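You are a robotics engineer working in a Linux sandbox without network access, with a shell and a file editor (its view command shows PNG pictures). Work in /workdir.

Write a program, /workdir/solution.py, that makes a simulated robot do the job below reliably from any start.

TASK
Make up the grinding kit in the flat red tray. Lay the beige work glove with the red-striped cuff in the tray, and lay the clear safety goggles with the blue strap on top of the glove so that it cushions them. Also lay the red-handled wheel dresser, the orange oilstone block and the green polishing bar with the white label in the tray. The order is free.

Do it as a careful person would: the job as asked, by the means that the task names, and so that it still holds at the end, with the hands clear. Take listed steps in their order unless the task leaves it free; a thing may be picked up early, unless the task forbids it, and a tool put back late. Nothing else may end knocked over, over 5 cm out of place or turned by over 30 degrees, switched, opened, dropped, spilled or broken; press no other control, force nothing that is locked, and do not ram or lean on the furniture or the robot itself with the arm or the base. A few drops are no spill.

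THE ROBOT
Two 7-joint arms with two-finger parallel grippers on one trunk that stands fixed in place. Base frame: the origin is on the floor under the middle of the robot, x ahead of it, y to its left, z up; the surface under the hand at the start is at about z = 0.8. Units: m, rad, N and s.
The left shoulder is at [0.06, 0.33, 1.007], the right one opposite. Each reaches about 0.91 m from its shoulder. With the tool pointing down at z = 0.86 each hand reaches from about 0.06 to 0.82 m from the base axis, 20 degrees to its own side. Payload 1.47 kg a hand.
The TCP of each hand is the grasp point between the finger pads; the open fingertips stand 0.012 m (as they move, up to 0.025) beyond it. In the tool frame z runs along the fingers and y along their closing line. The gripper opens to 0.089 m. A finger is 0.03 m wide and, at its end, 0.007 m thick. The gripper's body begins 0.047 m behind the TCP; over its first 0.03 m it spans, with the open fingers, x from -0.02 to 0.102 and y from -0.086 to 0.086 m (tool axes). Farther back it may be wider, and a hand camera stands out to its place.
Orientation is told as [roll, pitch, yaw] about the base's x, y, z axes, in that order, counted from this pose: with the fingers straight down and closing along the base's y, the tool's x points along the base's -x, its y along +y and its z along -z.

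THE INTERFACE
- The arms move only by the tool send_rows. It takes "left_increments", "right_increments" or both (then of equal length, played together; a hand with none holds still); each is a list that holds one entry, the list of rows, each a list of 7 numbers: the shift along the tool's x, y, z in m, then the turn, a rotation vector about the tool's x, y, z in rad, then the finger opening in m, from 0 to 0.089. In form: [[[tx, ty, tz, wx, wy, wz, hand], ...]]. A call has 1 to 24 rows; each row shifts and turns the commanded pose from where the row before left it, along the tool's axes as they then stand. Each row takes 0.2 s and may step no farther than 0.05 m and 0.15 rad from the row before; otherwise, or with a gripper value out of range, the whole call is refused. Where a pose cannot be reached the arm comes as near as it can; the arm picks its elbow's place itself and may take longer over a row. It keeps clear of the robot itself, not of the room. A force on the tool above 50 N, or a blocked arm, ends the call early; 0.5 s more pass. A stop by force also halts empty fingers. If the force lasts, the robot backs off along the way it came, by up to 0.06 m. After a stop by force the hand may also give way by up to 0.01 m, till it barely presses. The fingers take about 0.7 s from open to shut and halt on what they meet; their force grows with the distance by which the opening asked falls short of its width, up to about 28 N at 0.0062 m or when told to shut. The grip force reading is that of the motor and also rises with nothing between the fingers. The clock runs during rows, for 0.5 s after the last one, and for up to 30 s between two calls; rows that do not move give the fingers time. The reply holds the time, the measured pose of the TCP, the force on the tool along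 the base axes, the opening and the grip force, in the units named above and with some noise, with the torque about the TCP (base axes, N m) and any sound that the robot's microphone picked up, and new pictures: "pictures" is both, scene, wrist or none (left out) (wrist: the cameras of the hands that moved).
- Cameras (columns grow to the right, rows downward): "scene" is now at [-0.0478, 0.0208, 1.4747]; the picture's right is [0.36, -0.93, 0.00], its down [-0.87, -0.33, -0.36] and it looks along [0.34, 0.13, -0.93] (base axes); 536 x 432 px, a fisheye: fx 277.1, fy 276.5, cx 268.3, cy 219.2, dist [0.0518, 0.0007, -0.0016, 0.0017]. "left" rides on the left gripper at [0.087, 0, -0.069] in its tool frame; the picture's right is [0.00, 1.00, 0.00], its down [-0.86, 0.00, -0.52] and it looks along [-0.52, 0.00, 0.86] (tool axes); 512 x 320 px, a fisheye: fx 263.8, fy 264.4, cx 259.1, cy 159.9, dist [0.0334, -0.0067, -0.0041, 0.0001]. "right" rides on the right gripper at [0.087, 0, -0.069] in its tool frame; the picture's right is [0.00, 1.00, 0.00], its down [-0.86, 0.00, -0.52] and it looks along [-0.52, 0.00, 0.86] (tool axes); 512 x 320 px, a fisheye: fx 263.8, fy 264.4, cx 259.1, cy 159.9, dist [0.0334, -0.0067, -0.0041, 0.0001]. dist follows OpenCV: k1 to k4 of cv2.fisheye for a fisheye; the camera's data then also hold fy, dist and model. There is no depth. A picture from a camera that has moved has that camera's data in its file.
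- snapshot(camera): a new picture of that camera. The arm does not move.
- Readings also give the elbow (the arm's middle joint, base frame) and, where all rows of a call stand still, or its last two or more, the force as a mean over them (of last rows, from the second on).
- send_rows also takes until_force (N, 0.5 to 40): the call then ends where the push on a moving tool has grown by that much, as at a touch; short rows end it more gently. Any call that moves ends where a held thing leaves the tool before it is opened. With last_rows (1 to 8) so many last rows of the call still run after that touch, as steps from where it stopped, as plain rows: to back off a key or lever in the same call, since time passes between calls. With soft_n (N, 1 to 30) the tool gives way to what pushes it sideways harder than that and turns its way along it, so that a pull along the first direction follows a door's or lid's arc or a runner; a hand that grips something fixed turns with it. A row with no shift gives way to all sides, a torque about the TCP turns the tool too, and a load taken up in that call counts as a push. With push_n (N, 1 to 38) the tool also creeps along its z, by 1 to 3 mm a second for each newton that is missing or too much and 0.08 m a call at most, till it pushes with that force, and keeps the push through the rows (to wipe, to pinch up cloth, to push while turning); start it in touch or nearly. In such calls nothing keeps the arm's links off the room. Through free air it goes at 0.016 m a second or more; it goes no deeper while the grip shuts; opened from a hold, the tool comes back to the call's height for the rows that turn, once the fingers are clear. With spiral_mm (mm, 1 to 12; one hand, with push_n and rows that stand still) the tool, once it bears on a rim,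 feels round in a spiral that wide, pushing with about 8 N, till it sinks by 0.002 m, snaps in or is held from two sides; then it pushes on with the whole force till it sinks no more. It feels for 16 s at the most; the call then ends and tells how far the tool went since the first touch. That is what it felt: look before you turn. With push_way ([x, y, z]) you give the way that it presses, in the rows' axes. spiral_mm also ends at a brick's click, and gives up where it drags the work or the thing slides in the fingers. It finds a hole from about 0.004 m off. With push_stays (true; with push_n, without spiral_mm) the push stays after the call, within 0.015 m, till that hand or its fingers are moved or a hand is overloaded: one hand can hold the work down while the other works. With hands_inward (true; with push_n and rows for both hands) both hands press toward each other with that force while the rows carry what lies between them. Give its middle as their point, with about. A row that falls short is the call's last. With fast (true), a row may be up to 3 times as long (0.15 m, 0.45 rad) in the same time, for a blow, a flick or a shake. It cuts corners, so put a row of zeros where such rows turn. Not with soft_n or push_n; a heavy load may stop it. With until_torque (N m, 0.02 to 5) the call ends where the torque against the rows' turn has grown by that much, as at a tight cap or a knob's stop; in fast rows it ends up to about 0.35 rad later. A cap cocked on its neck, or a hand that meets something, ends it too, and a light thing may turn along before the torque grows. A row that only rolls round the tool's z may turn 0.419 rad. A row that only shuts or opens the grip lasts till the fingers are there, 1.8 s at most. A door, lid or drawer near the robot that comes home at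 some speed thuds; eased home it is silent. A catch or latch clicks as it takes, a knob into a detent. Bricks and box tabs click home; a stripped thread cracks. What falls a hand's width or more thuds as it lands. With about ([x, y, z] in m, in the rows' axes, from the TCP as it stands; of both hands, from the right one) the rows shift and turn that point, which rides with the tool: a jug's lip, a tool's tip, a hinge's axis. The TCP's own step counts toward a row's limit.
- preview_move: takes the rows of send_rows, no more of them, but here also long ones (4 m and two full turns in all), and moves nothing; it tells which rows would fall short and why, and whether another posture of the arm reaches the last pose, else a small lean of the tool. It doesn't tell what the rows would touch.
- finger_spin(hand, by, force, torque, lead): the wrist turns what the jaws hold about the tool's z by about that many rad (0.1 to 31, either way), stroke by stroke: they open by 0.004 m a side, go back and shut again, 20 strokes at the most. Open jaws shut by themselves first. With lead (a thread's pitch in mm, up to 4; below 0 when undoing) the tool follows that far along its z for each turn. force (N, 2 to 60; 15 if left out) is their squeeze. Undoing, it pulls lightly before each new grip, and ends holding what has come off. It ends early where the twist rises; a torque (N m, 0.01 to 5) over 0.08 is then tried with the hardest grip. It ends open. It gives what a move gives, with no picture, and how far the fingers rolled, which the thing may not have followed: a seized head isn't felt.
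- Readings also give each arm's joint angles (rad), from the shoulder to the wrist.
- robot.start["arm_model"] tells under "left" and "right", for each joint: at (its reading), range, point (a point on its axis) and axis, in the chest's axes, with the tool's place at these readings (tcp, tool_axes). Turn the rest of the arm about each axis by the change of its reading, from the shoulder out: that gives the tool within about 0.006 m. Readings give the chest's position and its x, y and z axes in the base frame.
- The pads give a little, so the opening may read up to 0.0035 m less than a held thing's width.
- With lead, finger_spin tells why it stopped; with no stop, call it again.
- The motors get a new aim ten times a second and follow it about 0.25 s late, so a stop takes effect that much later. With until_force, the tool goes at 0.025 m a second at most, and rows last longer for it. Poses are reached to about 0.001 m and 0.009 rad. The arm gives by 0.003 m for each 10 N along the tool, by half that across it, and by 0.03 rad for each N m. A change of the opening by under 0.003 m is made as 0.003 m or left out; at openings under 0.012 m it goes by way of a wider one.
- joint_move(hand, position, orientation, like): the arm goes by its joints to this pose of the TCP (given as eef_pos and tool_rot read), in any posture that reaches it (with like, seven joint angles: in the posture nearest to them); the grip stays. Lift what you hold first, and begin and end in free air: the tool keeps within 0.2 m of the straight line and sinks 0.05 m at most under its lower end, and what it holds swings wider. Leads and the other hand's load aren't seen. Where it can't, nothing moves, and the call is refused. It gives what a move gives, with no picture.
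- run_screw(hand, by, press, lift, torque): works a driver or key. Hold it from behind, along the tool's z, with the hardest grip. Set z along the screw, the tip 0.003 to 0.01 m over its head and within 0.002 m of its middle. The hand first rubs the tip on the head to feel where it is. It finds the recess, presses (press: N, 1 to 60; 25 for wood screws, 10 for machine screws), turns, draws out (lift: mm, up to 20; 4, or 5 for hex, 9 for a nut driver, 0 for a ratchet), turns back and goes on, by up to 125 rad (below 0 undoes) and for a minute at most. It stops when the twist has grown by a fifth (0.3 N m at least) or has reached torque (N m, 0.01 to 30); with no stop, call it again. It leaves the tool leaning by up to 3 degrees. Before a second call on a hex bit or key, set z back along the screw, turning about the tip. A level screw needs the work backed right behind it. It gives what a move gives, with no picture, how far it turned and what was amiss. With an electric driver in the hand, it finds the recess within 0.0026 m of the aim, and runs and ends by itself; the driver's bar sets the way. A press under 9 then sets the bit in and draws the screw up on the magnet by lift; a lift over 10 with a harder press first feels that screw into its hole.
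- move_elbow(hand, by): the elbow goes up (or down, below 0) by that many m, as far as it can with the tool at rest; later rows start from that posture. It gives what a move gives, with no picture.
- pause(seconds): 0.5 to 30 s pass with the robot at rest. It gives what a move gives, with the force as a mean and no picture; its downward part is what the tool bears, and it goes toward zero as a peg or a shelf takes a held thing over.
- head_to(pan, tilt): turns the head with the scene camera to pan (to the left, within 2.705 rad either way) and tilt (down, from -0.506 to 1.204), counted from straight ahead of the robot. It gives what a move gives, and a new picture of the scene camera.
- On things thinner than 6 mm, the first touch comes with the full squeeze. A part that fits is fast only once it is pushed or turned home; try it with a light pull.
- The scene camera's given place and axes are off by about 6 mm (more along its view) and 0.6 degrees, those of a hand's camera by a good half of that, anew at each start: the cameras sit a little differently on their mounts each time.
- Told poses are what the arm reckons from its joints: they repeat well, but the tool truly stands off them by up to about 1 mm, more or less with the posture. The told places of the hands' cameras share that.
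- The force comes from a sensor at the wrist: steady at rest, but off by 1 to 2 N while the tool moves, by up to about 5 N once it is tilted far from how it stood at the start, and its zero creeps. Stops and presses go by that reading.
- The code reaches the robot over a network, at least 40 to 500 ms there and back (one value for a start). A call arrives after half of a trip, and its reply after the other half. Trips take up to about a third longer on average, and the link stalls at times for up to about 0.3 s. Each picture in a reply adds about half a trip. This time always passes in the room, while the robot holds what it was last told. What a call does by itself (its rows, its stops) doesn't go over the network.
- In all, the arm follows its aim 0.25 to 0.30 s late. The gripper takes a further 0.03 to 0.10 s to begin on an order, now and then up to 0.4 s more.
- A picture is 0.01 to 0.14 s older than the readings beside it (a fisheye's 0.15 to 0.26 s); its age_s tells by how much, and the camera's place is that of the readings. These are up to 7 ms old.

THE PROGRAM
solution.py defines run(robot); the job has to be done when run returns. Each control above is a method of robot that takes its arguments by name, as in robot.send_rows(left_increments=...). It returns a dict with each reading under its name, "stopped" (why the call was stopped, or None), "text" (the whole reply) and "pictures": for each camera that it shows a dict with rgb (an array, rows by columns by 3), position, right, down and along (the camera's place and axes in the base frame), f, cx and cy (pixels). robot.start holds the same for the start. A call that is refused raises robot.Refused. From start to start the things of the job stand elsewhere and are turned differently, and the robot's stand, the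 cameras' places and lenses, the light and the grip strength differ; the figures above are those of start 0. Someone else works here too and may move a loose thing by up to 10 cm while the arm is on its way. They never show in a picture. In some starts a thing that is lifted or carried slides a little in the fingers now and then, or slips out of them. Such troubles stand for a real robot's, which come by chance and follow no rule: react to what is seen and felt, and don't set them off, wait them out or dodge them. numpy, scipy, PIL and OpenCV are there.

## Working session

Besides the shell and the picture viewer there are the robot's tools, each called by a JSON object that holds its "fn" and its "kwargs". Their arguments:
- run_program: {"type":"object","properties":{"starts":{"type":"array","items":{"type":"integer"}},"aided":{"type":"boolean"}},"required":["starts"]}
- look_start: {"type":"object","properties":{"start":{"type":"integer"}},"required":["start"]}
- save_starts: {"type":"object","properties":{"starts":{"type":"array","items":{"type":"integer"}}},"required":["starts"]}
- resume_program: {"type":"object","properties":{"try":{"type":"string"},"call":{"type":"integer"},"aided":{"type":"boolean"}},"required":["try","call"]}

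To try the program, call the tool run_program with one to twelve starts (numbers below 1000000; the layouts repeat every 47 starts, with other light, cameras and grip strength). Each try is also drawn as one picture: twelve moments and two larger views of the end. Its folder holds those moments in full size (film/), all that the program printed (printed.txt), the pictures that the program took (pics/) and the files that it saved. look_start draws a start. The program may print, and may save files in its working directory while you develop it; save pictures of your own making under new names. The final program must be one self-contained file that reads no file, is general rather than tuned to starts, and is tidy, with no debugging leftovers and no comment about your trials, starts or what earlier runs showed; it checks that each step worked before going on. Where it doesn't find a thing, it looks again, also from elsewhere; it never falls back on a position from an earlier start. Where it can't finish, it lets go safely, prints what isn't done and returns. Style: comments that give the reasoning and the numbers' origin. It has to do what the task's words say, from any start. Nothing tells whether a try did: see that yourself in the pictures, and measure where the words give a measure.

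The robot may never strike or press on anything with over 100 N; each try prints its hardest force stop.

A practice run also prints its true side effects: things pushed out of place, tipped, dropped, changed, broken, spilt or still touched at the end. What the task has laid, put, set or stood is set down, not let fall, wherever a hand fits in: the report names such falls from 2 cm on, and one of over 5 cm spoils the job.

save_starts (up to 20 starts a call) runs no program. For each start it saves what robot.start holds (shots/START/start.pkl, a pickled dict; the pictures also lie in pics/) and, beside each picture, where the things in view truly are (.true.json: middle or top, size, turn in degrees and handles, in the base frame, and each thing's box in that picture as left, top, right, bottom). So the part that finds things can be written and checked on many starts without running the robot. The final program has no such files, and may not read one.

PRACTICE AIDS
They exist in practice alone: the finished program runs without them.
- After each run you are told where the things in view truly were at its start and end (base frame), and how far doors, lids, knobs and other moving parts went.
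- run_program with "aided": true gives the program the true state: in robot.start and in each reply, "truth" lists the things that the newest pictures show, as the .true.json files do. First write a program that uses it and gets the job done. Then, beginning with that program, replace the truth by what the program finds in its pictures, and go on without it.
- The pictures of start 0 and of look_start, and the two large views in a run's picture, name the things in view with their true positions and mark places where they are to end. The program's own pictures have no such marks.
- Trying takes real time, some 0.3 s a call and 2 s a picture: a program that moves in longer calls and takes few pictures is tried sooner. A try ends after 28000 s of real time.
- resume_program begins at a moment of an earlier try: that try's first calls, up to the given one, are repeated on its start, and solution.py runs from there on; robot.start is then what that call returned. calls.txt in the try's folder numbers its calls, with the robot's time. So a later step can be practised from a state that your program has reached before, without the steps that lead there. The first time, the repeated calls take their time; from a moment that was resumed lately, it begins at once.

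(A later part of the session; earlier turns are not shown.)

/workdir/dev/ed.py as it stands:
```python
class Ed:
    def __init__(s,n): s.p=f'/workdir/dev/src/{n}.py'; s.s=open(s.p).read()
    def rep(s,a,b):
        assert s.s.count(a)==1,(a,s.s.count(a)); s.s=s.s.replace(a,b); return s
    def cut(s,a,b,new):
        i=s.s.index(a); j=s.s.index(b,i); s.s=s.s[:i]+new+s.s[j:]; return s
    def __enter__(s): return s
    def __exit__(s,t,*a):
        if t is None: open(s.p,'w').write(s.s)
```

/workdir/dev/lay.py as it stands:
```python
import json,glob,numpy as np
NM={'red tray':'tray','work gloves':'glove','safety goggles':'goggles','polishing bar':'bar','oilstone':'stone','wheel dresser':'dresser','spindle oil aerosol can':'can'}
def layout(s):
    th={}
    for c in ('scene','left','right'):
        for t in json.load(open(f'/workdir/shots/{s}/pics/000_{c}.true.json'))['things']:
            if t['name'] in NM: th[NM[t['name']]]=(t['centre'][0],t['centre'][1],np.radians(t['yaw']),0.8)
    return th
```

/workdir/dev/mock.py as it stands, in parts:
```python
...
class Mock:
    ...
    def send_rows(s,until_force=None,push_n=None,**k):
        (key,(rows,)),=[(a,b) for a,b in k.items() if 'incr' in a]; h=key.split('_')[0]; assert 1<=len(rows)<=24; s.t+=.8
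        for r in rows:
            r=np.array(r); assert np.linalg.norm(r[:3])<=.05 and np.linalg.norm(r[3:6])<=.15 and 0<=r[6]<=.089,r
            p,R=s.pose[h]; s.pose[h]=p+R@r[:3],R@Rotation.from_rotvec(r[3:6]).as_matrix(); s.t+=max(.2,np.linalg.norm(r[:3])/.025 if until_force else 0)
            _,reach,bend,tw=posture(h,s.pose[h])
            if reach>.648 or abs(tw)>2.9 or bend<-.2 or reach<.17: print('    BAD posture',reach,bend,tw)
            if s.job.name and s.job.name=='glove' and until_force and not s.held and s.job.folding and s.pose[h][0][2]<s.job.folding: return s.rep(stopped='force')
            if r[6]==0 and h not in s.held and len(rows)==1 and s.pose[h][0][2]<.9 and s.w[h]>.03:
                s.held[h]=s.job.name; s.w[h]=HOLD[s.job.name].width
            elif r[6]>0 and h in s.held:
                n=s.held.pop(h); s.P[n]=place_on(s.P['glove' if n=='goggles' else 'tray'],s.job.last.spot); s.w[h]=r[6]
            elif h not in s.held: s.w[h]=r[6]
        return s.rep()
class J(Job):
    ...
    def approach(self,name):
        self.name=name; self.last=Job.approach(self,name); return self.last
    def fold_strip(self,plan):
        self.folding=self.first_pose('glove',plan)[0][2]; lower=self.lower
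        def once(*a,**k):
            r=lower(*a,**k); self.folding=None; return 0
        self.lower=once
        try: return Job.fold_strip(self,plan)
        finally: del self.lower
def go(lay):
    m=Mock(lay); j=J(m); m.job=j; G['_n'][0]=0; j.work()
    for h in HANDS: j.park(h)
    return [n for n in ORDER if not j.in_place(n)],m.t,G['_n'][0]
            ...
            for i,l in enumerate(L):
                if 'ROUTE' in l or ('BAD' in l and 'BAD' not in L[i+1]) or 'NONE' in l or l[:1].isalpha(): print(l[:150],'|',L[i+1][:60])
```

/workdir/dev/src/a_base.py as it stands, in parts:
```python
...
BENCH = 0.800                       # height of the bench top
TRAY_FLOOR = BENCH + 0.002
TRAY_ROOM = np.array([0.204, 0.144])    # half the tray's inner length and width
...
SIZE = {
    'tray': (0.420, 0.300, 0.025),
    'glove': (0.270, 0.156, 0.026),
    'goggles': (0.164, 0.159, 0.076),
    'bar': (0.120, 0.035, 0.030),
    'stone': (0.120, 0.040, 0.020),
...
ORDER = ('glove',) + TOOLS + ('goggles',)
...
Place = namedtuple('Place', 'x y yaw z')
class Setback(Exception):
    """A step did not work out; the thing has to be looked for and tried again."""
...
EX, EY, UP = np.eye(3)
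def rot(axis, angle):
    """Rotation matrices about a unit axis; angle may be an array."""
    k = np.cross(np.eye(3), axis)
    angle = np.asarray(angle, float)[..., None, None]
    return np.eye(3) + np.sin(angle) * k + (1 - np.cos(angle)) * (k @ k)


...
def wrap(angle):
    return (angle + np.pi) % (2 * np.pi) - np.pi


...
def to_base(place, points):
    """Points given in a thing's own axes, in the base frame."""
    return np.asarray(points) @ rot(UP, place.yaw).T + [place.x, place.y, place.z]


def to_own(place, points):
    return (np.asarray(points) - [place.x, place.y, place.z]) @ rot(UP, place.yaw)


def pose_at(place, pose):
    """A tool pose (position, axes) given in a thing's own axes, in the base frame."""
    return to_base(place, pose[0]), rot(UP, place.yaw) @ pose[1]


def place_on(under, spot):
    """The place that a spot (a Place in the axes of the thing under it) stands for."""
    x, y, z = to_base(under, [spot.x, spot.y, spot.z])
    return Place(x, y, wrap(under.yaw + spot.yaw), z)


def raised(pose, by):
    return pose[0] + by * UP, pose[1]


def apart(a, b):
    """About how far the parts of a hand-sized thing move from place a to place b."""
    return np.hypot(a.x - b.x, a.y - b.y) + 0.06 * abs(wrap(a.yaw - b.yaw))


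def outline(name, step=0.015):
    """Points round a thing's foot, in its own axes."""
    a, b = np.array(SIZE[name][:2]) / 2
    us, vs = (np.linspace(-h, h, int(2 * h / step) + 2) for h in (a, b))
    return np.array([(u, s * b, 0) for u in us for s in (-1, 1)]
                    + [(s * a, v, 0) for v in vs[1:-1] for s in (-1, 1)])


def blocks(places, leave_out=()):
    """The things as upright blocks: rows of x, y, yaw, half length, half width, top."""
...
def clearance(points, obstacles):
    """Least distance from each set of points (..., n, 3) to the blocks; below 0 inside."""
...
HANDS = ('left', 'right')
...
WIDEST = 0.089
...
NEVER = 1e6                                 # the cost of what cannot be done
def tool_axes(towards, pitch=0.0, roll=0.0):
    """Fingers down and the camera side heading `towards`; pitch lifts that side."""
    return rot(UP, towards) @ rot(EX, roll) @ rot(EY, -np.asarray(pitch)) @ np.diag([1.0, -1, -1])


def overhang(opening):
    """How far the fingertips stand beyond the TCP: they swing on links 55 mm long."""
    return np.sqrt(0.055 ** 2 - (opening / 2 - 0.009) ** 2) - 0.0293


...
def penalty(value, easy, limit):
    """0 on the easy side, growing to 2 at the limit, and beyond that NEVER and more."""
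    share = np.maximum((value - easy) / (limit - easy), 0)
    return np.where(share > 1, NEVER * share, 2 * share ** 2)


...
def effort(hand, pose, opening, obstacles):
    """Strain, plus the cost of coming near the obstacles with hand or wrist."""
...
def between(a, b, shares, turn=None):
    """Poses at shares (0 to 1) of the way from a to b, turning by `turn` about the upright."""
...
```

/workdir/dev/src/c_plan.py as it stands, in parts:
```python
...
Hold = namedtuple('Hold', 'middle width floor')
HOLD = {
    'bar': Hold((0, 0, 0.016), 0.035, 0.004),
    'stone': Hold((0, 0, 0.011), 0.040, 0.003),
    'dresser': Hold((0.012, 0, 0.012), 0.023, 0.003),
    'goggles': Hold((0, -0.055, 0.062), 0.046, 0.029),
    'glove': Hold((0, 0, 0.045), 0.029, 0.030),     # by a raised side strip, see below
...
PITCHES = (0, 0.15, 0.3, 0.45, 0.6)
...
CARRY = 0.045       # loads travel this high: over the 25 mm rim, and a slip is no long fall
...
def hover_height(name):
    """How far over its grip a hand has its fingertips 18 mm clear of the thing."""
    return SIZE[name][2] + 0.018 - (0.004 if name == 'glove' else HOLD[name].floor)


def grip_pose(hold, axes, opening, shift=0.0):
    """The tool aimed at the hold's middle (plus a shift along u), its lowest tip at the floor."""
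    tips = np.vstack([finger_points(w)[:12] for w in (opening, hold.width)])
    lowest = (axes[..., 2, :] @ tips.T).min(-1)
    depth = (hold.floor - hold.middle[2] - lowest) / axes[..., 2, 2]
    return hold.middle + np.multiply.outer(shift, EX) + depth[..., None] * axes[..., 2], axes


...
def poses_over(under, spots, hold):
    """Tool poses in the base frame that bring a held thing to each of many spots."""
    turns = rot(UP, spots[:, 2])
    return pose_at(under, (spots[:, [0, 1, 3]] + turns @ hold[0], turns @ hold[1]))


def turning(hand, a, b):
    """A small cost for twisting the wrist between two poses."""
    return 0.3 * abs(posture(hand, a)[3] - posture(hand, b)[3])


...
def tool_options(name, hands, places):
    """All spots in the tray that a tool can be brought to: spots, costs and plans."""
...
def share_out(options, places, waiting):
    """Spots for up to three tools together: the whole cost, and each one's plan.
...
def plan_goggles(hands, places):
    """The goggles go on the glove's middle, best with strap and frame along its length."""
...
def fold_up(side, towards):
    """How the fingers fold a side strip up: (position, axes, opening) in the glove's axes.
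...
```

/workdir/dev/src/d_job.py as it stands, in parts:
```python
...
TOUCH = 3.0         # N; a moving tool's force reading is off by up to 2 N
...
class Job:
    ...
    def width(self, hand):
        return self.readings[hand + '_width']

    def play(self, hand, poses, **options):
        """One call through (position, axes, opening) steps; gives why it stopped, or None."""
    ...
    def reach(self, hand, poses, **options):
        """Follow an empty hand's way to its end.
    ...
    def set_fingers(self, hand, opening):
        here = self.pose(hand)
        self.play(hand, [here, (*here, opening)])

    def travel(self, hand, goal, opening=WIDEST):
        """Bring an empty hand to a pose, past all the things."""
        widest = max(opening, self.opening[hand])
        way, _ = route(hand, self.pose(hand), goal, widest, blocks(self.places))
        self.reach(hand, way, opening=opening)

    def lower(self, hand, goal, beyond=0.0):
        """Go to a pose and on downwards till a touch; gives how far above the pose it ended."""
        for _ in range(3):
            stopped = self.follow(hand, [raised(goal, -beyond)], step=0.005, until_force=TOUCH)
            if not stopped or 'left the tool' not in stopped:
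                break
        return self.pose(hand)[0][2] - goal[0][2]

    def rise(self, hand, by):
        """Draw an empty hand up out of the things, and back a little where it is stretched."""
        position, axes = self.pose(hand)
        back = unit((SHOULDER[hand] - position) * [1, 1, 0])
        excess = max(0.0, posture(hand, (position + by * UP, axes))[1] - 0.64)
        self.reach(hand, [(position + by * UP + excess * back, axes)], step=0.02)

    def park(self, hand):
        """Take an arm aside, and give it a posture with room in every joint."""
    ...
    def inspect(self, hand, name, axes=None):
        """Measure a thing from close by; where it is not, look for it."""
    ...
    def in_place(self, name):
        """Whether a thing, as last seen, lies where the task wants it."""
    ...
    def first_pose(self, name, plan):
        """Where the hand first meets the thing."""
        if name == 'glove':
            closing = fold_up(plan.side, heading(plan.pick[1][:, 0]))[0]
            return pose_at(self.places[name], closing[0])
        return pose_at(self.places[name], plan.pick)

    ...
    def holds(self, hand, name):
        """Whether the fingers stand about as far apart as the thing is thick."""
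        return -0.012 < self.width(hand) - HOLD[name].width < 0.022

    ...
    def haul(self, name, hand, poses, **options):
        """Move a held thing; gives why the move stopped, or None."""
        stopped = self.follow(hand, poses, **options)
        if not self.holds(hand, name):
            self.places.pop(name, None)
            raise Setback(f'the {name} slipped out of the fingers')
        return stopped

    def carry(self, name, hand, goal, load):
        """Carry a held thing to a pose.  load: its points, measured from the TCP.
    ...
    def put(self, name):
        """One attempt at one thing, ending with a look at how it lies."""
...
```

View /workdir/start0/pics/000_scene.png

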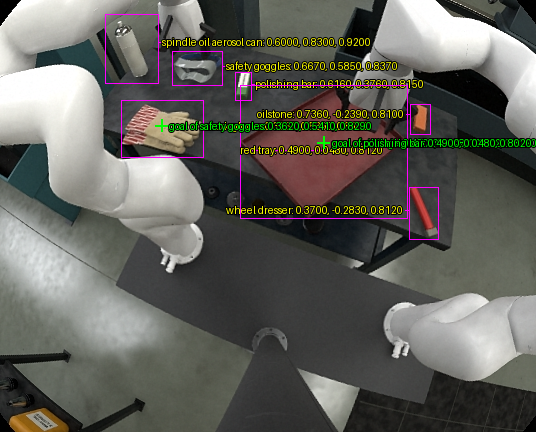

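```bash
cd /workdir && ls runs/012_start0 runs/012_start0/pics runs/022_start10 && cat dev/cam.py dev/mont.py dev/lg.sh && cat runs/022_start10/printed.txt | head -60; python3 -c "
import sys; sys.path.insert(0,'dev')
from lay import *
for s in range(20):
    L=layout(s); print(s,' '.join('%s(%.2f %.2f %d)'%(k[:3],v[0],v[1],np.degrees(v[2])) for k,v in sorted(L.items())))"
```

```text
runs/012_start0:
calls.txt
film
film.png
log.txt
pics
printed.txt
solution.py
view_003_scene.pkl
view_006_left.pkl
view_008_left.pkl
view_010_left.pkl
view_023_left.pkl
view_025_left.pkl
view_038_left.pkl
view_040_left.pkl
view_053_left.pkl
view_055_left.pkl
view_082_left.pkl
view_084_left.pkl
view_086_left.pkl
view_096_scene.pkl
view_099_left.pkl
view_101_left.pkl
view_115_left.pkl
view_119_right.pkl
view_121_right.pkl
view_136_right.pkl
view_138_right.pkl
view_140_right.pkl
view_155_right.pkl
view_159_left.pkl
view_161_left.pkl
view_176_left.pkl

runs/012_start0/pics:
000_left.json
000_left.png
000_right.json
000_right.png
000_scene.json
000_scene.png
004_scene.json
004_scene.png
008_left.json
008_left.png
011_left.json
011_left.png
013_left.json
013_left.png
031_left.json
031_left.png
033_left.json
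033_left.png
050_left.json
050_left.png
052_left.json
052_left.png
069_left.json
069_left.png
071_left.json
071_left.png
106_left.json
106_left.png
109_left.json
109_left.png
111_left.json
111_left.png
123_scene.json
123_scene.png
126_left.json
126_left.png
128_left.json
128_left.png
145_left.json
145_left.png
150_right.json
150_right.png
152_right.json
152_right.png
169_right.json
169_right.png
171_right.json
171_right.png
174_right.json
174_right.png
190_right.json
190_right.png
195_left.json
195_left.png
197_left.json
197_left.png
213_left.json
213_left.png

runs/022_start10:
calls.txt
film
film.png
log.txt
pics
printed.txt
solution.py
view_003_scene.pkl
view_005_left.pkl
view_007_right.pkl
view_014_right.pkl
view_016_right.pkl
view_018_right.pkl
view_021_right.pkl
view_023_right.pkl
view_025_right.pkl
view_029_right.pkl
view_037_right.pkl
view_039_right.pkl
view_041_right.pkl
view_044_right.pkl
view_046_right.pkl
view_048_right.pkl
view_052_right.pkl
view_060_right.pkl
view_062_right.pkl
view_064_right.pkl
view_067_right.pkl
view_069_right.pkl
view_071_right.pkl
view_075_right.pkl
import numpy as np, cv2, json, pickle
def project(c,P):
    d=np.asarray(P,float)-np.asarray(c['position'])
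    x=d@np.asarray(c['right']);y=d@np.asarray(c['down']);z=d@np.asarray(c['along'])
    r=np.hypot(x,y)+1e-12;t=np.arctan2(r,z);k=c['dist'];t2=t*t
    td=t*(1+t2*(k[0]+t2*(k[1]+t2*(k[2]+t2*k[3]))))
    u=c['f']*td*x/r+c['cx'];v=c['fy']*td*y/r+c['cy']
    u=np.where(t<1.4,u,-1e4)
    return np.stack([u,v],-1)
def load(path):
    c=json.load(open(path[:-4]+'.json')); c['rgb']=cv2.imread(path)[:,:,::-1].copy(); return c
def ortho(c,centre,yaw,z,half=(0.16,0.12),res=0.0004):
    u=np.arange(-half[0],half[0],res);v=np.arange(half[1],-half[1],-res)
    U,V=np.meshgrid(u,v)
    P=np.stack([centre[0]+U*np.cos(yaw)-V*np.sin(yaw),centre[1]+U*np.sin(yaw)+V*np.cos(yaw),np.full_like(U,z)],-1)
    uv=project(c,P).astype(np.float32)
    return cv2.remap(c['rgb'],uv[...,0],uv[...,1],cv2.INTER_CUBIC)
def grid(im,half=(0.16,0.12),res=0.0004,step=0.02):
    im=im.copy()
    for x in np.arange(-round(half[0]/step),round(half[0]/step)+1)*step:
        X=int(round((x+half[0])/res)); cv2.line(im,(X,0),(X,im.shape[0]),(0,255,255) if abs(x)>1e-6 else (255,255,0),1); cv2.putText(im,'%d'%round(x*1000),(X+2,12),0,0.35,(255,255,0))
    for y in np.arange(-round(half[1]/step),round(half[1]/step)+1)*step:
        Y=int(round((half[1]-y)/res)); cv2.line(im,(0,Y),(im.shape[1],Y),(0,255,255) if abs(y)>1e-6 else (255,255,0),1); cv2.putText(im,'%d'%round(y*1000),(2,Y-2),0,0.35,(255,255,0))
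    return im
def save(p,im): cv2.imwrite(p,im[:,:,::-1])
import sys,cv2,numpy as np
def mont(files,out,cols,scale=1.0):
    ims=[cv2.imread(f) for f in files]
    ims=[cv2.resize(i,None,fx=scale,fy=scale,interpolation=cv2.INTER_CUBIC) for i in ims]
    h=max(i.shape[0] for i in ims);w=max(i.shape[1] for i in ims)
    rows=(len(ims)+cols-1)//cols
    M=np.zeros((rows*h,cols*w,3),np.uint8)
    for k,i in enumerate(ims):
        cv2.putText(i,files[k][-28:],(2,12),0,0.4,(0,255,255),1)
        M[k//cols*h:k//cols*h+i.shape[0],k%cols*w:k%cols*w+i.shape[1]]=i
    cv2.imwrite(out,M)
if __name__=='__main__':
    mont(sys.argv[4:],sys.argv[1],int(sys.argv[2]),float(sys.argv[3]))
# lg.sh run from to : compact log
sed -n "${2:-1},${3:-999}p" runs/$1*/log.txt | sed -E 's/ q \[[^]]*\]//; s/ +/ /g; s/stopped in row ([0-9]+) \((left|right) hand\): the/r\1/; s/, /,/g; s/force on the tool changed by as much as was asked/TOUCH/' | cut -c1-${4:-150}
>side (0.105, 0.053, 0.0, 0.05, 8) c -1 -2 yaw -2 z 0 26 tilt 0 F [0, 0, 0] w 89 [[52, 6], [-34, 28]] 
>closed  c -1 -15 yaw -1 z -12 65 tilt 44 F [-3, -1, 8] w 52 [[10, 2], [-37, 25]] 
>shut c -1 -22 yaw -1 z -3 75 tilt 63 F [1, 0, 16] w 30 [[-6, 11], [-33, 25]] 
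>lift  c 1 -5 yaw 0 z 32 164 tilt 65 F [0, 0, -2] w 30 [[-2, 101], [-29, 114]] 14
>arc0 c 1 -39 yaw -1 z 3 136 tilt 63 F [0, 0, -2] w 30 [[-36, 73], [-63, 86]] 16
>arc4 c -1 4 yaw 0 z -2 118 tilt 63 F [0, 0, -1] w 30 [[5, 55], [-21, 69]] 18
>arc8 34 c -0 11 yaw -1 z -8 114 tilt 62 F [-2, 0, 3] w 30 [[11, 46], [-15, 60]] 21
>open c -25 20 yaw -24 z 0 26 tilt 0 F [0, 0, -1] w 69 [[32, 42], [-29, 75]] 23
>up c -25 20 yaw -24 z 0 26 tilt 0 F [-1, 0, -1] w 69 [[30, 121], [-30, 154]] 25
>touch -0 c -25 20 yaw -24 z 0 26 tilt 0 F [0, 0, 1] w 0 [[-20, 26], [-20, 26]] 
>drag  c -24 -16 yaw -25 z 0 26 tilt 0 F [-4, 0, 5] w 0 [[-69, 26], [-69, 26]] 29
>up c -24 -16 yaw -25 z 0 26 tilt 0 F [0, 0, 0] w 0 [[-70, 104], [-70, 104]] 
>side (0.105, 0.053, 0.0, 0.05, 8) c -1 -3 yaw -2 z 0 26 tilt 0 F [0, 0, 0] w 89 [[53, 5], [-33, 28]] 
>closed stopped in row 13 (l c -4 -22 yaw -2 z -12 66 tilt 45 F [-1, 0, 1] w 52 [[11, 3], [-36, 25]] 
>shut c -4 -27 yaw -1 z -4 75 tilt 61 F [2, -1, 8] w 34 [[-2, 10], [-32, 25]] 
>lift  c 2 -6 yaw 1 z 31 167 tilt 64 F [0, 0, -2] w 32 [[0, 105], [-29, 119]] 37
>arc0 c 1 -52 yaw 0 z 0 134 tilt 64 F [0, 0, -2] w 32 [[-48, 73], [-77, 87]] 39
>arc4 c -7 -2 yaw 0 z -3 117 tilt 64 F [0, 0, -1] w 32 [[6, 53], [-23, 67]] 41
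>arc8 8 c -8 10 yaw -2 z -2 86 tilt 64 F [0, 0, -2] w 32 [[25, 18], [-3, 32]] 44
>open c -24 18 yaw -12 z -1 35 tilt 0 F [0, 0, -1] w 70 [[46, 15], [-17, 46]] 46
>up c -25 17 yaw -13 z 0 26 tilt 0 F [0, 0, -1] w 70 [[46, 96], [-17, 126]] 48
>touch -0 c -25 17 yaw -13 z 0 26 tilt 0 F [0, 0, 0] w 0 [[-19, 26], [-19, 26]] 
>drag  c -24 -30 yaw -13 z 0 26 tilt 0 F [-2, 1, 4] w 0 [[-68, 26], [-68, 26]] 52
>up c -24 -30 yaw -13 z 0 26 tilt 0 F [0, 0, 0] w 0 [[-69, 103], [-69, 103]] 
>side (0.105, 0.053, 0.0, 0.05, 8) c -3 -6 yaw -2 z 0 27 tilt 0 F [-1, 0, -1] w 89 [[54, 6], [-32, 28]] 
>closed stopped in row 13 (l c -6 -23 yaw -3 z -3 71 tilt 47 F [0, 0, 0] w 53 [[11, 2], [-37, 26]] 
>shut c -4 -28 yaw -2 z -4 79 tilt 65 F [-4, 0, 11] w 33 [[-1, 10], [-31, 25]] 
>lift  c 6 7 yaw -10 z 25 173 tilt 65 F [0, 0, -2] w 32 [[-1, 104], [-30, 118]] 60
>arc0 c 3 -22 yaw -10 z 0 141 tilt 65 F [-1, 0, -2] w 32 [[-32, 72], [-61, 87]] 62
>arc4 c -10 10 yaw -11 z -1 124 tilt 65 F [-1, 0, -2] w 32 [[12, 55], [-17, 69]] 64
>arc8 2 c -3 12 yaw -10 z -2 83 tilt 64 F [-1, 0, -1] w 31 [[28, 13], [0, 27]] 67
>open c -27 19 yaw -13 z -4 55 tilt 0 F [0, 0, -1] w 70 [[47, 10], [-15, 41]] 69
>up c -27 18 yaw -13 z 0 26 tilt 0 F [-1, 0, -1] w 70 [[47, 89], [-15, 121]] 71
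>touch -0 c -27 18 yaw -13 z 0 26 tilt 0 F [0, 0, 0] w 0 [[-21, 26], [-21, 26]] 
>drag  c -26 -17 yaw -14 z 0 26 tilt 0 F [-3, 1, 6] w 0 [[-60, 25], [-60, 25]] 75
>up c -26 -17 yaw -14 z 0 26 tilt 0 F [0, 0, -1] w 0 [[-59, 103], [-59, 103]] 
0 bar(0.62 0.38 -163) can(0.60 0.83 59) dre(0.37 -0.28 -146) glo(0.36 0.54 -88) gog(0.67 0.58 -85) sto(0.74 -0.24 0) tra(0.49 0.05 150)
1 bar(0.69 0.20 -26) dre(0.53 -0.34 11) glo(0.46 0.44 53) gog(0.77 0.41 74) sto(0.77 -0.31 173) tra(0.68 -0.05 10)
2 bar(0.72 0.15 84) dre(0.42 -0.46 175) glo(0.50 0.30 50) gog(0.80 0.35 -8) sto(0.84 -0.45 103) tra(0.62 -0.16 -90)
3 bar(0.72 0.21 168) dre(0.36 -0.34 -168) glo(0.42 0.23 174) gog(0.48 0.44 23) sto(0.81 -0.40 107) tra(0.57 -0.11 -1)
4 bar(0.77 0.30 -61) dre(0.43 -0.47 -4) glo(0.46 0.26 18) gog(0.77 0.51 81) sto(0.84 -0.44 -103) tra(0.54 -0.13 -76)
5 bar(0.76 0.20 115) dre(0.63 -0.36 13) glo(0.46 0.41 -74) gog(0.81 0.49 -146) sto(0.76 -0.37 90) tra(0.69 -0.10 -88)
6 bar(0.81 0.08 117) dre(0.57 -0.41 148) glo(0.43 0.33 76) gog(0.80 0.31 50) sto(0.83 -0.21 -109) tra(0.52 -0.15 2)
7 bar(0.88 0.15 -132) dre(0.64 -0.41 27) glo(0.51 0.22 -16) gog(0.71 0.46 -42) sto(0.81 -0.40 -117) tra(0.62 -0.08 -176)
8 bar(0.77 0.05 -104) dre(0.33 -0.35 99) glo(0.47 0.14 156) gog(0.68 0.44 81) sto(0.82 -0.30 -100) tra(0.56 -0.21 89)
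9 bar(0.74 0.27 -98) dre(0.46 -0.33 157) glo(0.53 0.38 3) gog(0.78 0.59 -179) sto(0.77 -0.35 -47) tra(0.77 -0.08 9)
10 bar(0.71 0.24 -110) dre(0.60 -0.30 170) glo(0.54 0.40 94) gog(0.82 0.45 -119) sto(0.81 -0.32 170) tra(0.61 -0.07 176)
11 bar(0.64 0.24 41) dre(0.45 -0.17 113) glo(0.44 0.37 -104) gog(0.67 0.59 69) sto(0.62 -0.34 -1) tra(0.74 -0.03 179)
12 bar(0.82 0.24 -131) dre(0.47 -0.37 -7) glo(0.53 0.25 -172) gog(0.63 0.57 174) sto(0.66 -0.41 -43) tra(0.62 -0.09 171)
13 bar(0.67 0.27 103) dre(0.42 -0.14 66) glo(0.49 0.55 -113) gog(0.74 0.51 170) sto(0.79 -0.34 92) tra(0.65 -0.03 -88)
14 bar(0.63 0.28 86) dre(0.49 -0.40 -18) glo(0.47 0.25 90) gog(0.76 0.35 -179) sto(0.85 -0.40 -156) tra(0.67 -0.11 14)
15 bar(0.80 0.17 80) dre(0.49 -0.41 -20) glo(0.55 0.44 -73) gog(0.79 0.45 18) sto(0.83 -0.39 28) tra(0.55 -0.12 5)
16 bar(0.70 0.29 -27) dre(0.51 -0.39 4) glo(0.43 0.30 88) gog(0.79 0.56 8) sto(0.63 -0.26 179) tra(0.66 -0.06 174)
17 bar(0.84 0.27 -38) dre(0.60 -0.41 174) glo(0.49 0.30 36) gog(0.78 0.51 -33) sto(0.78 -0.39 118) tra(0.56 -0.08 17)
18 bar(0.68 0.45 -138) can(0.65 0.80 59) dre(0.44 -0.38 159) glo(0.47 0.35 -100) gog(0.60 0.64 -106) sto(0.67 -0.34 135) tra(0.65 -0.01 -170)
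19 bar(0.74 0.22 -41) dre(0.34 -0.34 -91) glo(0.42 0.36 161) gog(0.71 0.46 57) sto(0.74 -0.41 171) tra(0.53 -0.10 -88)
```

```bash
cd /workdir && cp -r dev/src dev/src_v1 && cat > /tmp/ed1.py <<'EOF'
from ed import Ed
with Ed('a_base') as e:
    e.rep('''TOOLS = ('bar', 'stone', 'dresser')
''','''# The glove's outline, from the cuff round the thumb and the fingers.
GLOVE_SHAPE = np.array([(-0.135, 0.080), (-0.050, 0.064), (0.050, 0.082), (0.058, 0.062),
                        (0.112, 0.058), (0.135, 0.015), (0.128, -0.030), (0.090, -0.062),
                        (-0.050, -0.064), (-0.135, -0.080)])
TOOLS = ('bar', 'stone', 'dresser')
''')
    e.rep('''    a, b = np.array(SIZE[name][:2]) / 2
    us, vs = (np.linspace(-h, h, int(2 * h / step) + 2) for h in (a, b))
    return np.array([(u, s * b, 0) for u in us for s in (-1, 1)]
                    + [(s * a, v, 0) for v in vs[1:-1] for s in (-1, 1)])
''','''    corners = np.array([(-1, 1), (1, 1), (1, -1), (-1, -1)]) * SIZE[name][:2] / 2
    corners = GLOVE_SHAPE if name == 'glove' else corners
    sides = [np.linspace(a, b, int(np.linalg.norm(b - a) / step) + 1, endpoint=False)
             for a, b in zip(corners, np.roll(corners, -1, 0))]
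    return np.vstack(sides) @ np.eye(2, 3)
''')
with Ed('c_plan') as e:
    e.rep("""    'glove': Hold((0, 0, 0.045), 0.029, 0.030),     # by a raised side strip, see below
""","""    'glove': Hold((0.105, -0.034, 0.0255), 0.030, 0.003),   # the inner pad's spot, see pinching
""")
    e.cut("# The glove is a flat slab too wide","def hover_height",'''GLOVE_SAG = 0.070   # how far the pinched glove's loose side hangs down when it is lifted
# Let down out of a pinch, the glove unfolds and ends a little off: the hand aims this far off.
GLOVE_AIM = Place(0.022, 0.017, 0.2, 0)
PRESS_OPENING = 0.07    # two fingertips this far apart can both push and turn the glove

# pick: the tool's pose in the thing's own axes; hold: the same for setting it down;
# spot: where it goes, in the axes of the tray (goggles: of the glove); steps: see pinching.
Plan = namedtuple('Plan', 'cost hand opening pick hold spot steps', defaults=(None,))


''')
    e.rep("(0.004 if name == 'glove' else HOLD[name].floor)","HOLD[name].floor")
    i=e.s.index("def fold_up(")
    e.s=e.s[:i]+'''def pinching(towards, pitch):
    """How the fingers pinch the glove up: (position, axes, opening) steps in its own axes.

    The glove is a flat slab, too wide for the jaws, that bends along two lines 27 mm
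    to each side of its middle.  Only at its fingers' end can one pad stand beside the
    edge while the other rests on top, beyond both lines.  That pad stays; the outer
    one slides towards it along the bench and raises the glove into a ridge.
    """
    inner, _, floor = HOLD['glove']
    corner = 0.015 * abs(np.sin(pitch)) * UP    # a pitched fingertip stands on one corner
    steps = []
    for opening in np.arange(WIDEST, 0.05, -0.004):
        lean = rot(EX, -np.arcsin((inner[2] - floor) / opening))
        axes = lean @ tool_axes(towards, pitch)
        position = inner + corner + opening / 2 * lean[:, 1] - overhang(opening) * axes[:, 2]
        steps.append((position, axes, opening))
    return steps


def draping(hold):
    """Tool poses, in the axes of the glove as aimed, that let the hanging glove down flat.

    Its loose side lands first; the hand then draws away from it on the way down,
    so that this side trails behind and is not folded under.
    """
    slope = np.array([0, -0.085, GLOVE_SAG - 0.004])
    return [(hold[0] + offset, hold[1]) for offset in (slope + CARRY * UP, slope, 0 * slope)]


def wall_gaps(name, spots):
    """How far inside the tray's walls a thing lies at each of many spots."""
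    points = outline(name) @ np.swapaxes(rot(UP, spots[:, 2]), 1, 2)
    return (TRAY_ROOM - abs(points[..., :2] + spots[:, None, :2])).min((1, 2))


def plan_glove(hands, places):
    """How to pinch the glove and where to let it down: well inside, as it lands inexactly."""
    glove, tray, obstacles = places['glove'], places['tray'], blocks(places, ['glove'])
    grid = itertools.product((0, -0.025, 0.025, -0.045, 0.045), (0, -0.02, 0.02), (0, np.pi),
                             (0, -0.2, 0.2, -0.4, 0.4))
    spots = np.array([(u, v, end + skew, TRAY_FLOOR - BENCH) for u, v, end, skew in grid])
    aims = np.array([place_on(Place(*spot), GLOVE_AIM) for spot in spots])
    # The loose side lands 115 mm to the side of the aim.
    landing = np.array([to_base(Place(*aim), [(-0.135, -0.115, 0), (0.11, -0.115, 0)]) for aim in aims])
    fit = (2 * penalty(wall_gaps('glove', spots), 0.04, -0.005)
           + penalty((TRAY_ROOM - abs(landing[..., :2])).min((1, 2)), 0.02, -0.04)
           + 2 * abs(np.sin(spots[:, 2])))
    best = None
    # With the camera over the glove (towards = pi) the pads get little of it if they pitch.
    for hand, (towards, pitch) in itertools.product(hands, [(0, 0), (0, 0.15), (0, 0.3), (0, 0.45),
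                                                            (0, -0.15), (np.pi, 0), (np.pi, 0.15)]):
        steps = pinching(towards, pitch)
        pick = steps[0][0] + 0.016 * EY, steps[0][1]        # coming down clear of the edge
        last = pose_at(glove, steps[-1])
        picking = max(effort(hand, pose_at(glove, pick), WIDEST, obstacles),
                      effort(hand, pose_at(glove, raised(pick, hover_height('glove'))), WIDEST, obstacles),
                      effort(hand, last, steps[-1][2], obstacles),
                      effort(hand, raised(last, GLOVE_SAG + CARRY), 0.03, obstacles))
        # For a far tray the hand may lean further, or let the cuff touch down first.
        for lean, dip in itertools.product((0, 0.2), (0, 0.2)):
            axes = rot(EX, -lean) @ rot(EY, -dip) @ steps[-1][1]
            hold = steps[-1][0] + overhang(0.03) * (steps[-1][1] - axes)[:, 2], axes
            way = [poses_over(tray, aims, pose) for pose in draping(hold)]
            costs = (picking + np.max([effort(hand, poses, 0.05, obstacles) for poses in way], 0)
                     + fit + turning(hand, last, way[0])
                     + 10 * pitch ** 2 + 5 * lean + 8 * dip + 0.5 * (towards > 0))
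            if costs.min() < (best.cost if best else NEVER):
                best = Plan(costs.min(), hand, WIDEST, pick, hold, Place(*spots[costs.argmin()]), steps)
    return best


def plan_slide(places, target):
    """How two fingertips, pressed on the glove, can slide it to a place: cost, hand and pose."""
    top, obstacles = SIZE['glove'][2], blocks(places, ['glove'])
    towards, pitches, shifts = np.array(list(itertools.product(
        np.arange(16) * np.pi / 8, PITCHES, (0, -0.03, 0.03)))).T
    presses = grip_pose(Hold((-0.015, 0, top), PRESS_OPENING, top), tool_axes(towards, pitches),
                        PRESS_OPENING, shifts)
    best = NEVER, None, None
    for hand in HANDS:
        start, end = pose_at(places['glove'], presses), pose_at(target, presses)
        costs = (np.max([effort(hand, poses, PRESS_OPENING, obstacles)
                         for poses in (start, raised(start, 0.03), end, raised(end, 0.03))], 0)
                 + turning(hand, start, end) + 3 * pitches ** 2 + 30 * abs(shifts)
                 + 0.5 * np.cos(towards) ** 2 + 1.5 * (hand == 'right'))    # the left is at hand
        if costs.min() < best[0]:
            best = costs.min(), hand, (presses[0][costs.argmin()], presses[1][costs.argmin()])
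    return best


def plan_arranging(places, waiting):
    """Where to slide the glove so that the other things find room; None if it may stay."""
    tray, glove = places['tray'], places['glove']
    tools = [name for name in waiting if name in TOOLS and name in places]
    options = {name: tool_options(name, HANDS, places) for name in tools}

    def cramp(place):
        layout = {**places, 'glove': place}
        goggles = plan_goggles(HANDS, layout) if 'goggles' in waiting and 'goggles' in places else None
        return min(share_out(options, layout, tools)[0], 100) + (goggles.cost if goggles else 50)

    here = Place(*to_own(tray, [glove.x, glove.y, 0])[:2], wrap(glove.yaw - tray.yaw), 0)
    inside = wall_gaps('glove', np.array([here]))[0] > 0.003
    best, best_cost = None, cramp(glove) - 4 if inside else np.inf      # sliding has to pay
    corner = TRAY_ROOM - np.array(SIZE['glove'][:2]) / 2 - 0.016
    for u, v in itertools.product((-corner[0], 0, corner[0]), (-corner[1], 0, corner[1])):
        spot = Place(u, v, np.pi * (abs(here.yaw) > np.pi / 2), TRAY_FLOOR - BENCH)
        target = place_on(tray, spot)
        cost, hand, press = plan_slide(places, target)
        if clearance(to_base(target, outline('glove')), blocks(places, ['tray', 'glove', 'goggles'])) < 0:
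            continue
        cost += cramp(target) + 20 * apart(glove, target)
        if hand and cost < best_cost:
            best, best_cost = Plan(cost, hand, PRESS_OPENING, press, press, spot), cost
    return best
'''
with Ed('d_job') as e:
    e.rep("plan_glove(hands, self.places, waiting)","plan_glove(hands, self.places)")
    e.cut("    def first_pose(","    def approach(","")
    e.rep("plan and self.first_pose(name, plan)[1])","plan and pose_at(self.places[name], plan.pick)[1])")
    e.rep("raised(self.first_pose(name, plan), hover_height(name))","raised(pose_at(before, plan.pick), hover_height(name))")
    e.cut("    def grip(","    def haul(",'''    def descend(self, name, plan, beyond=0.0):
        """Sink the open fingers to their first pose at a thing; gives how far above it they ended."""
        hand, pose = plan.hand, pose_at(self.places[name], plan.pick)
        above = pose[0] * [1, 1, 0] + self.pose(hand)[0] * UP, pose[1]
        if np.linalg.norm(above[0] - self.pose(hand)[0]) > 0.004:
            self.reach(hand, [above])
        short = self.lower(hand, pose, beyond)
        if short > 0.007:
            raise Setback(f'the fingers met something above the {name}')
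        return short

    def grip(self, name, hand):
        self.laid.discard(name)
        self.set_fingers(hand, 0.0)
        if not self.holds(hand, name):
            raise Setback(f'the fingers did not close on the {name}')

''')
    e.rep("""        self.grip(name, hand, self.first_pose(name, plan))
""","""        self.descend(name, plan)
        self.grip(name, hand)
""")
    e.cut("    def fold_strip(","    def put(",'''    def pinch_glove(self, plan):
        """Come down astride the glove's edge, push up to it, and pinch the glove into a ridge."""
        hand, glove = plan.hand, self.places['glove']
        clear = self.descend('glove', plan, beyond=0.008) + 0.003
        self.laid.discard('glove')
        self.reach(hand, [raised(pose_at(glove, pose), clear) for pose in (plan.pick, plan.steps[0])],
                   step=0.004)
        # 8 N keeps the glove under the inner fingertip; four still rows let that push build up.
        steps = plan.steps
        for _ in range(3):
            if len(steps) > 2:
                self.play(hand, [steps[0]] * 4 + steps, push_n=8)
                steps = [step for step in steps if step[2] < self.width(hand) + 0.002]
        self.grip('glove', hand)

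    def move_glove(self, plan):
        """Lift the glove by a pinch and drape it over the planned spot."""
        hand, glove = plan.hand, self.places['glove']
        self.pinch_glove(plan)
        # It hangs narrower than it lay, and may swing its cuff by 10 degrees.
        hanging = outline('glove') * [1, 0.9, 0] - 0.005 * EY - GLOVE_SAG * UP
        load = to_base(glove, hanging) - self.pose(hand)[0]
        del self.places['glove']
        self.haul('glove', hand, [raised(self.pose(hand), GLOVE_SAG + CARRY)], step=0.012)
        target = place_on(self.places['tray'], plan.spot)
        above, landed, down = (pose_at(place_on(target, GLOVE_AIM), pose) for pose in draping(plan.hold))
        self.carry('glove', hand, above, load)
        self.haul('glove', hand, [landed, raised(down, 0.012)], step=0.01, until_force=3 * TOUCH)
        self.lower(hand, down)
        held = self.holds(hand, 'glove')
        self.set_fingers(hand, 0.07)
        self.places['glove'] = target
        self.rise(hand, 0.08)
        if not held:
            raise Setback('the glove slipped out as it was laid down')

    def slide_glove(self, plan):
        """Press two fingertips on the glove and slide it over the tray's floor."""
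        hand, target = plan.hand, place_on(self.places['tray'], plan.spot)
        start, end = pose_at(self.places['glove'], plan.pick), pose_at(target, plan.pick)
        self.park(HANDS[hand == 'left'])
        self.travel(hand, raised(start, 0.04), plan.opening)
        self.lower(hand, start, beyond=0.005)
        start = self.pose(hand)
        end = end[0] * [1, 1, 0] + start[0] * UP, end[1]
        # 6 N is four times the glove's weight, which is enough for the pads to take it along.
        count = int(np.clip(apart(self.places['glove'], target) / 0.006, 4, 19))
        shares = np.r_[np.zeros(5), np.linspace(0, 1, count + 1)]
        self.play(hand, [(*pose, plan.opening) for pose in zip(*between(start, end, shares))], push_n=6)
        self.places['glove'] = target
        self.rise(hand, 0.04)

    def arrange_glove(self):
        """Slide the glove aside till it lies wholly inside and leaves room for the rest."""
        for _ in range(3):
            if 'glove' not in self.places:
                return
            plan = plan_arranging(self.places, self.waiting('glove'))
            if plan is None:
                return
            self.slide_glove(plan)
            self.inspect(plan.hand, 'tray')

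''')
    e.rep("""        self.inspect(plan.hand, 'tray')

    def let_go""","""        self.inspect(plan.hand, 'tray')
        if name == 'glove':
            self.arrange_glove()

    def let_go""")
    e.rep("""    def plan(self, name, hands):
        waiting = [other for other in ORDER if other != name and not self.in_place(other)]
""","""    def waiting(self, name):
        \"\"\"What else is still to be laid.\"\"\"
        return [other for other in ORDER if other != name and not self.in_place(other)]

    def plan(self, name, hands):
""")
    e.rep("self.places, waiting)","self.places, self.waiting(name))")
with Ed('shim') as e:
    e.rep("side %d target","target"); e.rep("p.side,","")
    e.rep("_route0=route","""_arr0=plan_arranging
def plan_arranging(places,waiting):
    t=time.time(); p=_arr0(places,waiting); g=places['glove']; tr=places['tray']
    print('    ARRANGE from',to_own(tr,[g.x,g.y,0])[:2],'%.0f'%np.degrees(wrap(g.yaw-tr.yaw)),p and (p.hand,round(p.cost,1),np.array(p.spot)[:3]),'(%.1fs)'%(time.time()-t))
    return p
_route0=route""")
EOF
PYTHONPATH=dev python3 /tmp/ed1.py && python3 - <<'EOF'
s=open('/workdir/dev/mock.py').read()
a=s.index("            if s.job.name and s.job.name=='glove'"); b=s.index("            if r[6]==0 and h not in s.held")
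s=s[:a]+s[b:]
a=s.index("    def fold_strip"); b=s.index("def go(")
s=s[:a]+'''    def slide_glove(self,plan):
        Job.slide_glove(self,plan); self.robot.P['glove']=self.places['glove']
'''+s[b:]
s=s.replace("if 'ROUTE' in l or","if 'PLAN glove' in l or 'ARRANGE' in l or 'ROUTE' in l or")
open('/workdir/dev/mock.py','w').write(s)
EOF
cd /workdir && (timeout 560 python3 dev/mock.py q 0 1 2 3 4 5 6 7 8 9 > /tmp/m1.txt 2>&1 & timeout 560 python3 dev/mock.py q 10 11 12 13 14 15 16 17 18 19 > /tmp/m2.txt 2>&1; wait); cat /tmp/m1.txt /tmp/m2.txt | sed 's/|.*//' | awk '/PLAN glove/{if(p){next};p=1} /^==/{p=0} {print}'
```

```text
== 0 ([], np.float64(254.83870613464205), 111) cpu 7
    PLAN glove left cost 0.5 open 0.089 pick [0.   0.26 0.  ] hold [0.   0.44 0.  ] at [ 0.105 -0.     0.035] spot [0.025 0.    3.142] target 0.468 0. 
    ARRANGE from [ 0.025 -0.   ] -180 ('left', np.float64(2.2), array([ 0.053, -0.05 ,  3.142])) (1.6s) 
    ARRANGE from [ 0.053 -0.05 ] -180 None (1.6s) 
== 1 ([], np.float64(233.95327332574394), 109) cpu 7
    PLAN glove left cost 1.3 open 0.089 pick [-0.15  0.26  0.  ] hold [-0.15  0.44  0.  ] at [ 0.108 -0.     0.037] spot [-0.025  0.02   2.942] target 
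    ARRANGE from [-0.025  0.02 ] 169 ('left', np.float64(6.8), array([0.053, 0.05 , 3.142])) (1.6s) 
    ARRANGE from [0.053 0.05 ] -180 None (1.6s) 
== 2 ([], np.float64(249.7973043528407), 107) cpu 6
    PLAN glove left cost 2.3 open 0.089 pick [0.   0.26 0.  ] hold [0.   0.44 0.  ] at [ 0.105 -0.     0.035] spot [-0.025  0.02   2.942] target 0.643 
    ARRANGE from [-0.025  0.02 ] 169 ('left', np.float64(8.8), array([-0.053,  0.05 ,  3.142])) (1.2s) 
    ARRANGE from [-0.053  0.05 ] -180 None (1.2s) 
== 3 ([], np.float64(251.57925325696374), 112) cpu 6
    PLAN glove left cost 1.0 open 0.089 pick [-0.   -0.26  3.14] hold [-0.   -0.44  3.14] at [ 0.105 -0.     0.035] spot [-0.025  0.02   3.142] target 
    ARRANGE from [-0.025  0.02 ] -180 ('left', np.float64(5.5), array([-0.053,  0.05 ,  3.142])) (1.4s) 
    ARRANGE from [-0.053  0.05 ] -180 None (1.5s) 
== 4 ([], np.float64(259.4396670832012), 112) cpu 6
    PLAN glove left cost 4.3 open 0.089 pick [0.   0.26 0.  ] hold [0.   0.44 0.  ] at [ 0.105 -0.     0.035] spot [-0.025  0.02   2.742] target 0.554 
    ARRANGE from [-0.025  0.02 ] 157 ('left', np.float64(11.7), array([-0.053,  0.05 ,  3.142])) (1.3s) 
    ARRANGE from [-0.053  0.05 ] -180 None (1.3s) 
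== 5 ([], np.float64(239.4209623816187), 108) cpu 6
    PLAN glove left cost 1.2 open 0.089 pick [-0.   -0.26  3.14] hold [-0.   -0.44  3.14] at [ 0.105 -0.     0.035] spot [0.    0.    3.142] target 0. 
    ARRANGE from [0. 0.] -180 ('left', np.float64(9.6), array([-0.053,  0.05 ,  3.142])) (1.2s) 
    ARRANGE from [-0.053  0.05 ] -180 None (1.2s) 
== 6 ([], np.float64(252.09162643229828), 110) cpu 6
    PLAN glove left cost 1.5 open 0.089 pick [-0.15  0.26  0.  ] hold [-0.15  0.44  0.  ] at [ 0.108 -0.     0.037] spot [-0.025  0.02   2.942] target 
    ARRANGE from [-0.025  0.02 ] 169 ('left', np.float64(10.4), array([-0.053,  0.05 ,  3.142])) (1.3s) 
    ARRANGE from [-0.053  0.05 ] 180 None (1.3s) 
== 7 ([], np.float64(260.88331414817986), 114) cpu 7
    PLAN glove left cost 1.0 open 0.089 pick [0.   0.26 0.  ] hold [0.   0.44 0.  ] at [ 0.105 -0.     0.035] spot [ 0.025 -0.02  -0.2  ] target 0.596 
    ARRANGE from [ 0.025 -0.02 ] -11 ('left', np.float64(9.2), array([-0.053, -0.05 ,  0.   ])) (1.7s) 
    ARRANGE from [-0.053 -0.05 ] 0 None (1.7s) 
== 8 ([], np.float64(234.63471247715125), 106) cpu 7
    PLAN glove left cost 0.8 open 0.089 pick [-0.   -0.26  3.14] hold [-0.   -0.44  3.14] at [ 0.105 -0.     0.035] spot [0. 0. 0.] target 0.562 -0.21 
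    ARRANGE from [0. 0.] 0 ('left', np.float64(10.8), array([0.053, 0.05 , 0.   ])) (1.7s) 
    ARRANGE from [0.053 0.05 ] 0 None (1.5s) 
== 9 (['glove', 'goggles'], np.float64(144.83982933188253), 70) cpu 7
    PLAN glove NONE 
glove: there is no way to grip the glove and set it down 
glove: there is no way to grip the glove and set it down 
glove: there is no way to grip the glove and set it down 
glove: there is no way to grip the glove and set it down 
glove: there is no way to grip the glove and set it down 
== 10 ([], np.float64(238.26897899727592), 108) cpu 6
    PLAN glove left cost 1.8 open 0.089 pick [-0.15  0.26  0.  ] hold [-0.15  0.44  0.  ] at [ 0.108 -0.     0.037] spot [0.025 0.    0.   ] target 0. 
    ARRANGE from [0.025 0.   ] 0 ('left', np.float64(4.6), array([-0.053, -0.05 ,  0.   ])) (1.5s) 
    ARRANGE from [-0.053 -0.05 ] 0 None (1.5s) 
== 11 ([], np.float64(253.74860087313778), 111) cpu 7
    PLAN glove left cost 1.4 open 0.089 pick [-0.15  0.26  0.  ] hold [-0.15  0.44  0.  ] at [ 0.108 -0.     0.037] spot [ 0.025  0.    -0.2  ] target 
    ARRANGE from [0.025 0.   ] -11 ('left', np.float64(7.8), array([-0.053, -0.05 ,  0.   ])) (1.6s) 
    ARRANGE from [-0.053 -0.05 ] 0 None (1.6s) 
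== 12 ([], np.float64(250.9006043470244), 111) cpu 6
    PLAN glove left cost 0.6 open 0.089 pick [-0.15  0.26  0.  ] hold [-0.15  0.44  0.  ] at [ 0.108 -0.     0.037] spot [0.025 0.    0.   ] target 0. 
    ARRANGE from [ 0.025 -0.   ] 0 ('left', np.float64(5.1), array([0.053, 0.05 , 0.   ])) (1.3s) 
    ARRANGE from [0.053 0.05 ] 0 None (1.3s) 
== 13 ([], np.float64(248.372576693665), 110) cpu 6
    PLAN glove left cost 1.2 open 0.089 pick [-0.   -0.26  3.14] hold [-0.   -0.44  3.14] at [ 0.105 -0.     0.035] spot [0.025 0.    3.142] target 0. 
    ARRANGE from [ 0.025 -0.   ] -180 ('left', np.float64(5.5), array([-0.053,  0.05 ,  3.142])) (1.3s) 
    ARRANGE from [-0.053  0.05 ] -180 None (1.3s) 
== 14 ([], np.float64(262.34763765871423), 111) cpu 7
    PLAN glove right cost 4.5 open 0.089 pick [0.3  0.26 0.  ] hold [0.3  0.44 0.  ] at [ 0.098 -0.001  0.038] spot [-0.025  0.     0.   ] target 0.64 
    ARRANGE from [-0.025 -0.   ] 0 ('left', np.float64(8.4), array([0.053, 0.05 , 0.   ])) (1.4s) 
    ARRANGE from [0.053 0.05 ] 0 None (1.4s) 
== 15 ([], np.float64(261.6125923410123), 113) cpu 5
    PLAN glove left cost 0.7 open 0.089 pick [0.   0.26 0.  ] hold [0.   0.44 0.  ] at [ 0.105 -0.     0.035] spot [-0.025  0.02   2.942] target 0.520 
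    ARRANGE from [-0.025  0.02 ] 169 ('left', np.float64(6.1), array([-0.053,  0.05 ,  3.142])) (1.2s) 
    ARRANGE from [-0.053  0.05 ] -180 None (1.1s) 
== 16 ([], np.float64(236.65223752949888), 109) cpu 6
    PLAN glove left cost 2.5 open 0.089 pick [-0.15  0.26  0.  ] hold [-0.15  0.44  0.  ] at [ 0.108 -0.     0.037] spot [0.025 0.    0.   ] target 0. 
    ARRANGE from [0.025 0.   ] -0 ('left', np.float64(6.0), array([-0.053, -0.05 ,  0.   ])) (1.3s) 
    ARRANGE from [-0.053 -0.05 ] -0 None (1.4s) 
== 17 ([], np.float64(242.4081036789577), 109) cpu 7
    PLAN glove left cost 0.4 open 0.089 pick [0.   0.26 0.  ] hold [0.   0.44 0.  ] at [ 0.105 -0.     0.035] spot [-0.025  0.     0.   ] target 0.536 
    ARRANGE from [-0.025 -0.   ] 0 ('left', np.float64(4.0), array([-0.053,  0.05 ,  0.   ])) (1.6s) 
    ARRANGE from [-0.053  0.05 ] 0 None (1.6s) 
== 18 ([], np.float64(255.7904511990319), 113) cpu 6
    PLAN glove left cost 0.6 open 0.089 pick [0.   0.26 0.  ] hold [0.   0.44 0.  ] at [ 0.105 -0.     0.035] spot [ 0.025  0.    -0.2  ] target 0.627 
    ARRANGE from [ 0.025 -0.   ] -11 ('left', np.float64(3.8), array([-0.053, -0.05 ,  0.   ])) (1.5s) 
    ARRANGE from [-0.053 -0.05 ] 0 None (1.5s) 
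== 19 ([], np.float64(244.44439679883862), 106) cpu 6
    PLAN glove left cost 2.6 open 0.089 pick [-0.   -0.26  3.14] hold [-0.   -0.44  3.14] at [ 0.105 -0.     0.035] spot [0.025 0.    3.142] target 0. 
    BAD posture 0.16916399868290546 0.5873663575449061 0.026350992150858264 
    BAD posture 0.16986919343061446 0.6026569213480506 0.019214834112294975 
    ARRANGE from [ 0.025 -0.   ] -180 ('left', np.float64(3.2), array([-0.053,  0.05 ,  3.142])) (1.3s) 
    ARRANGE from [-0.053  0.05 ] -180 None (1.3s) 
```

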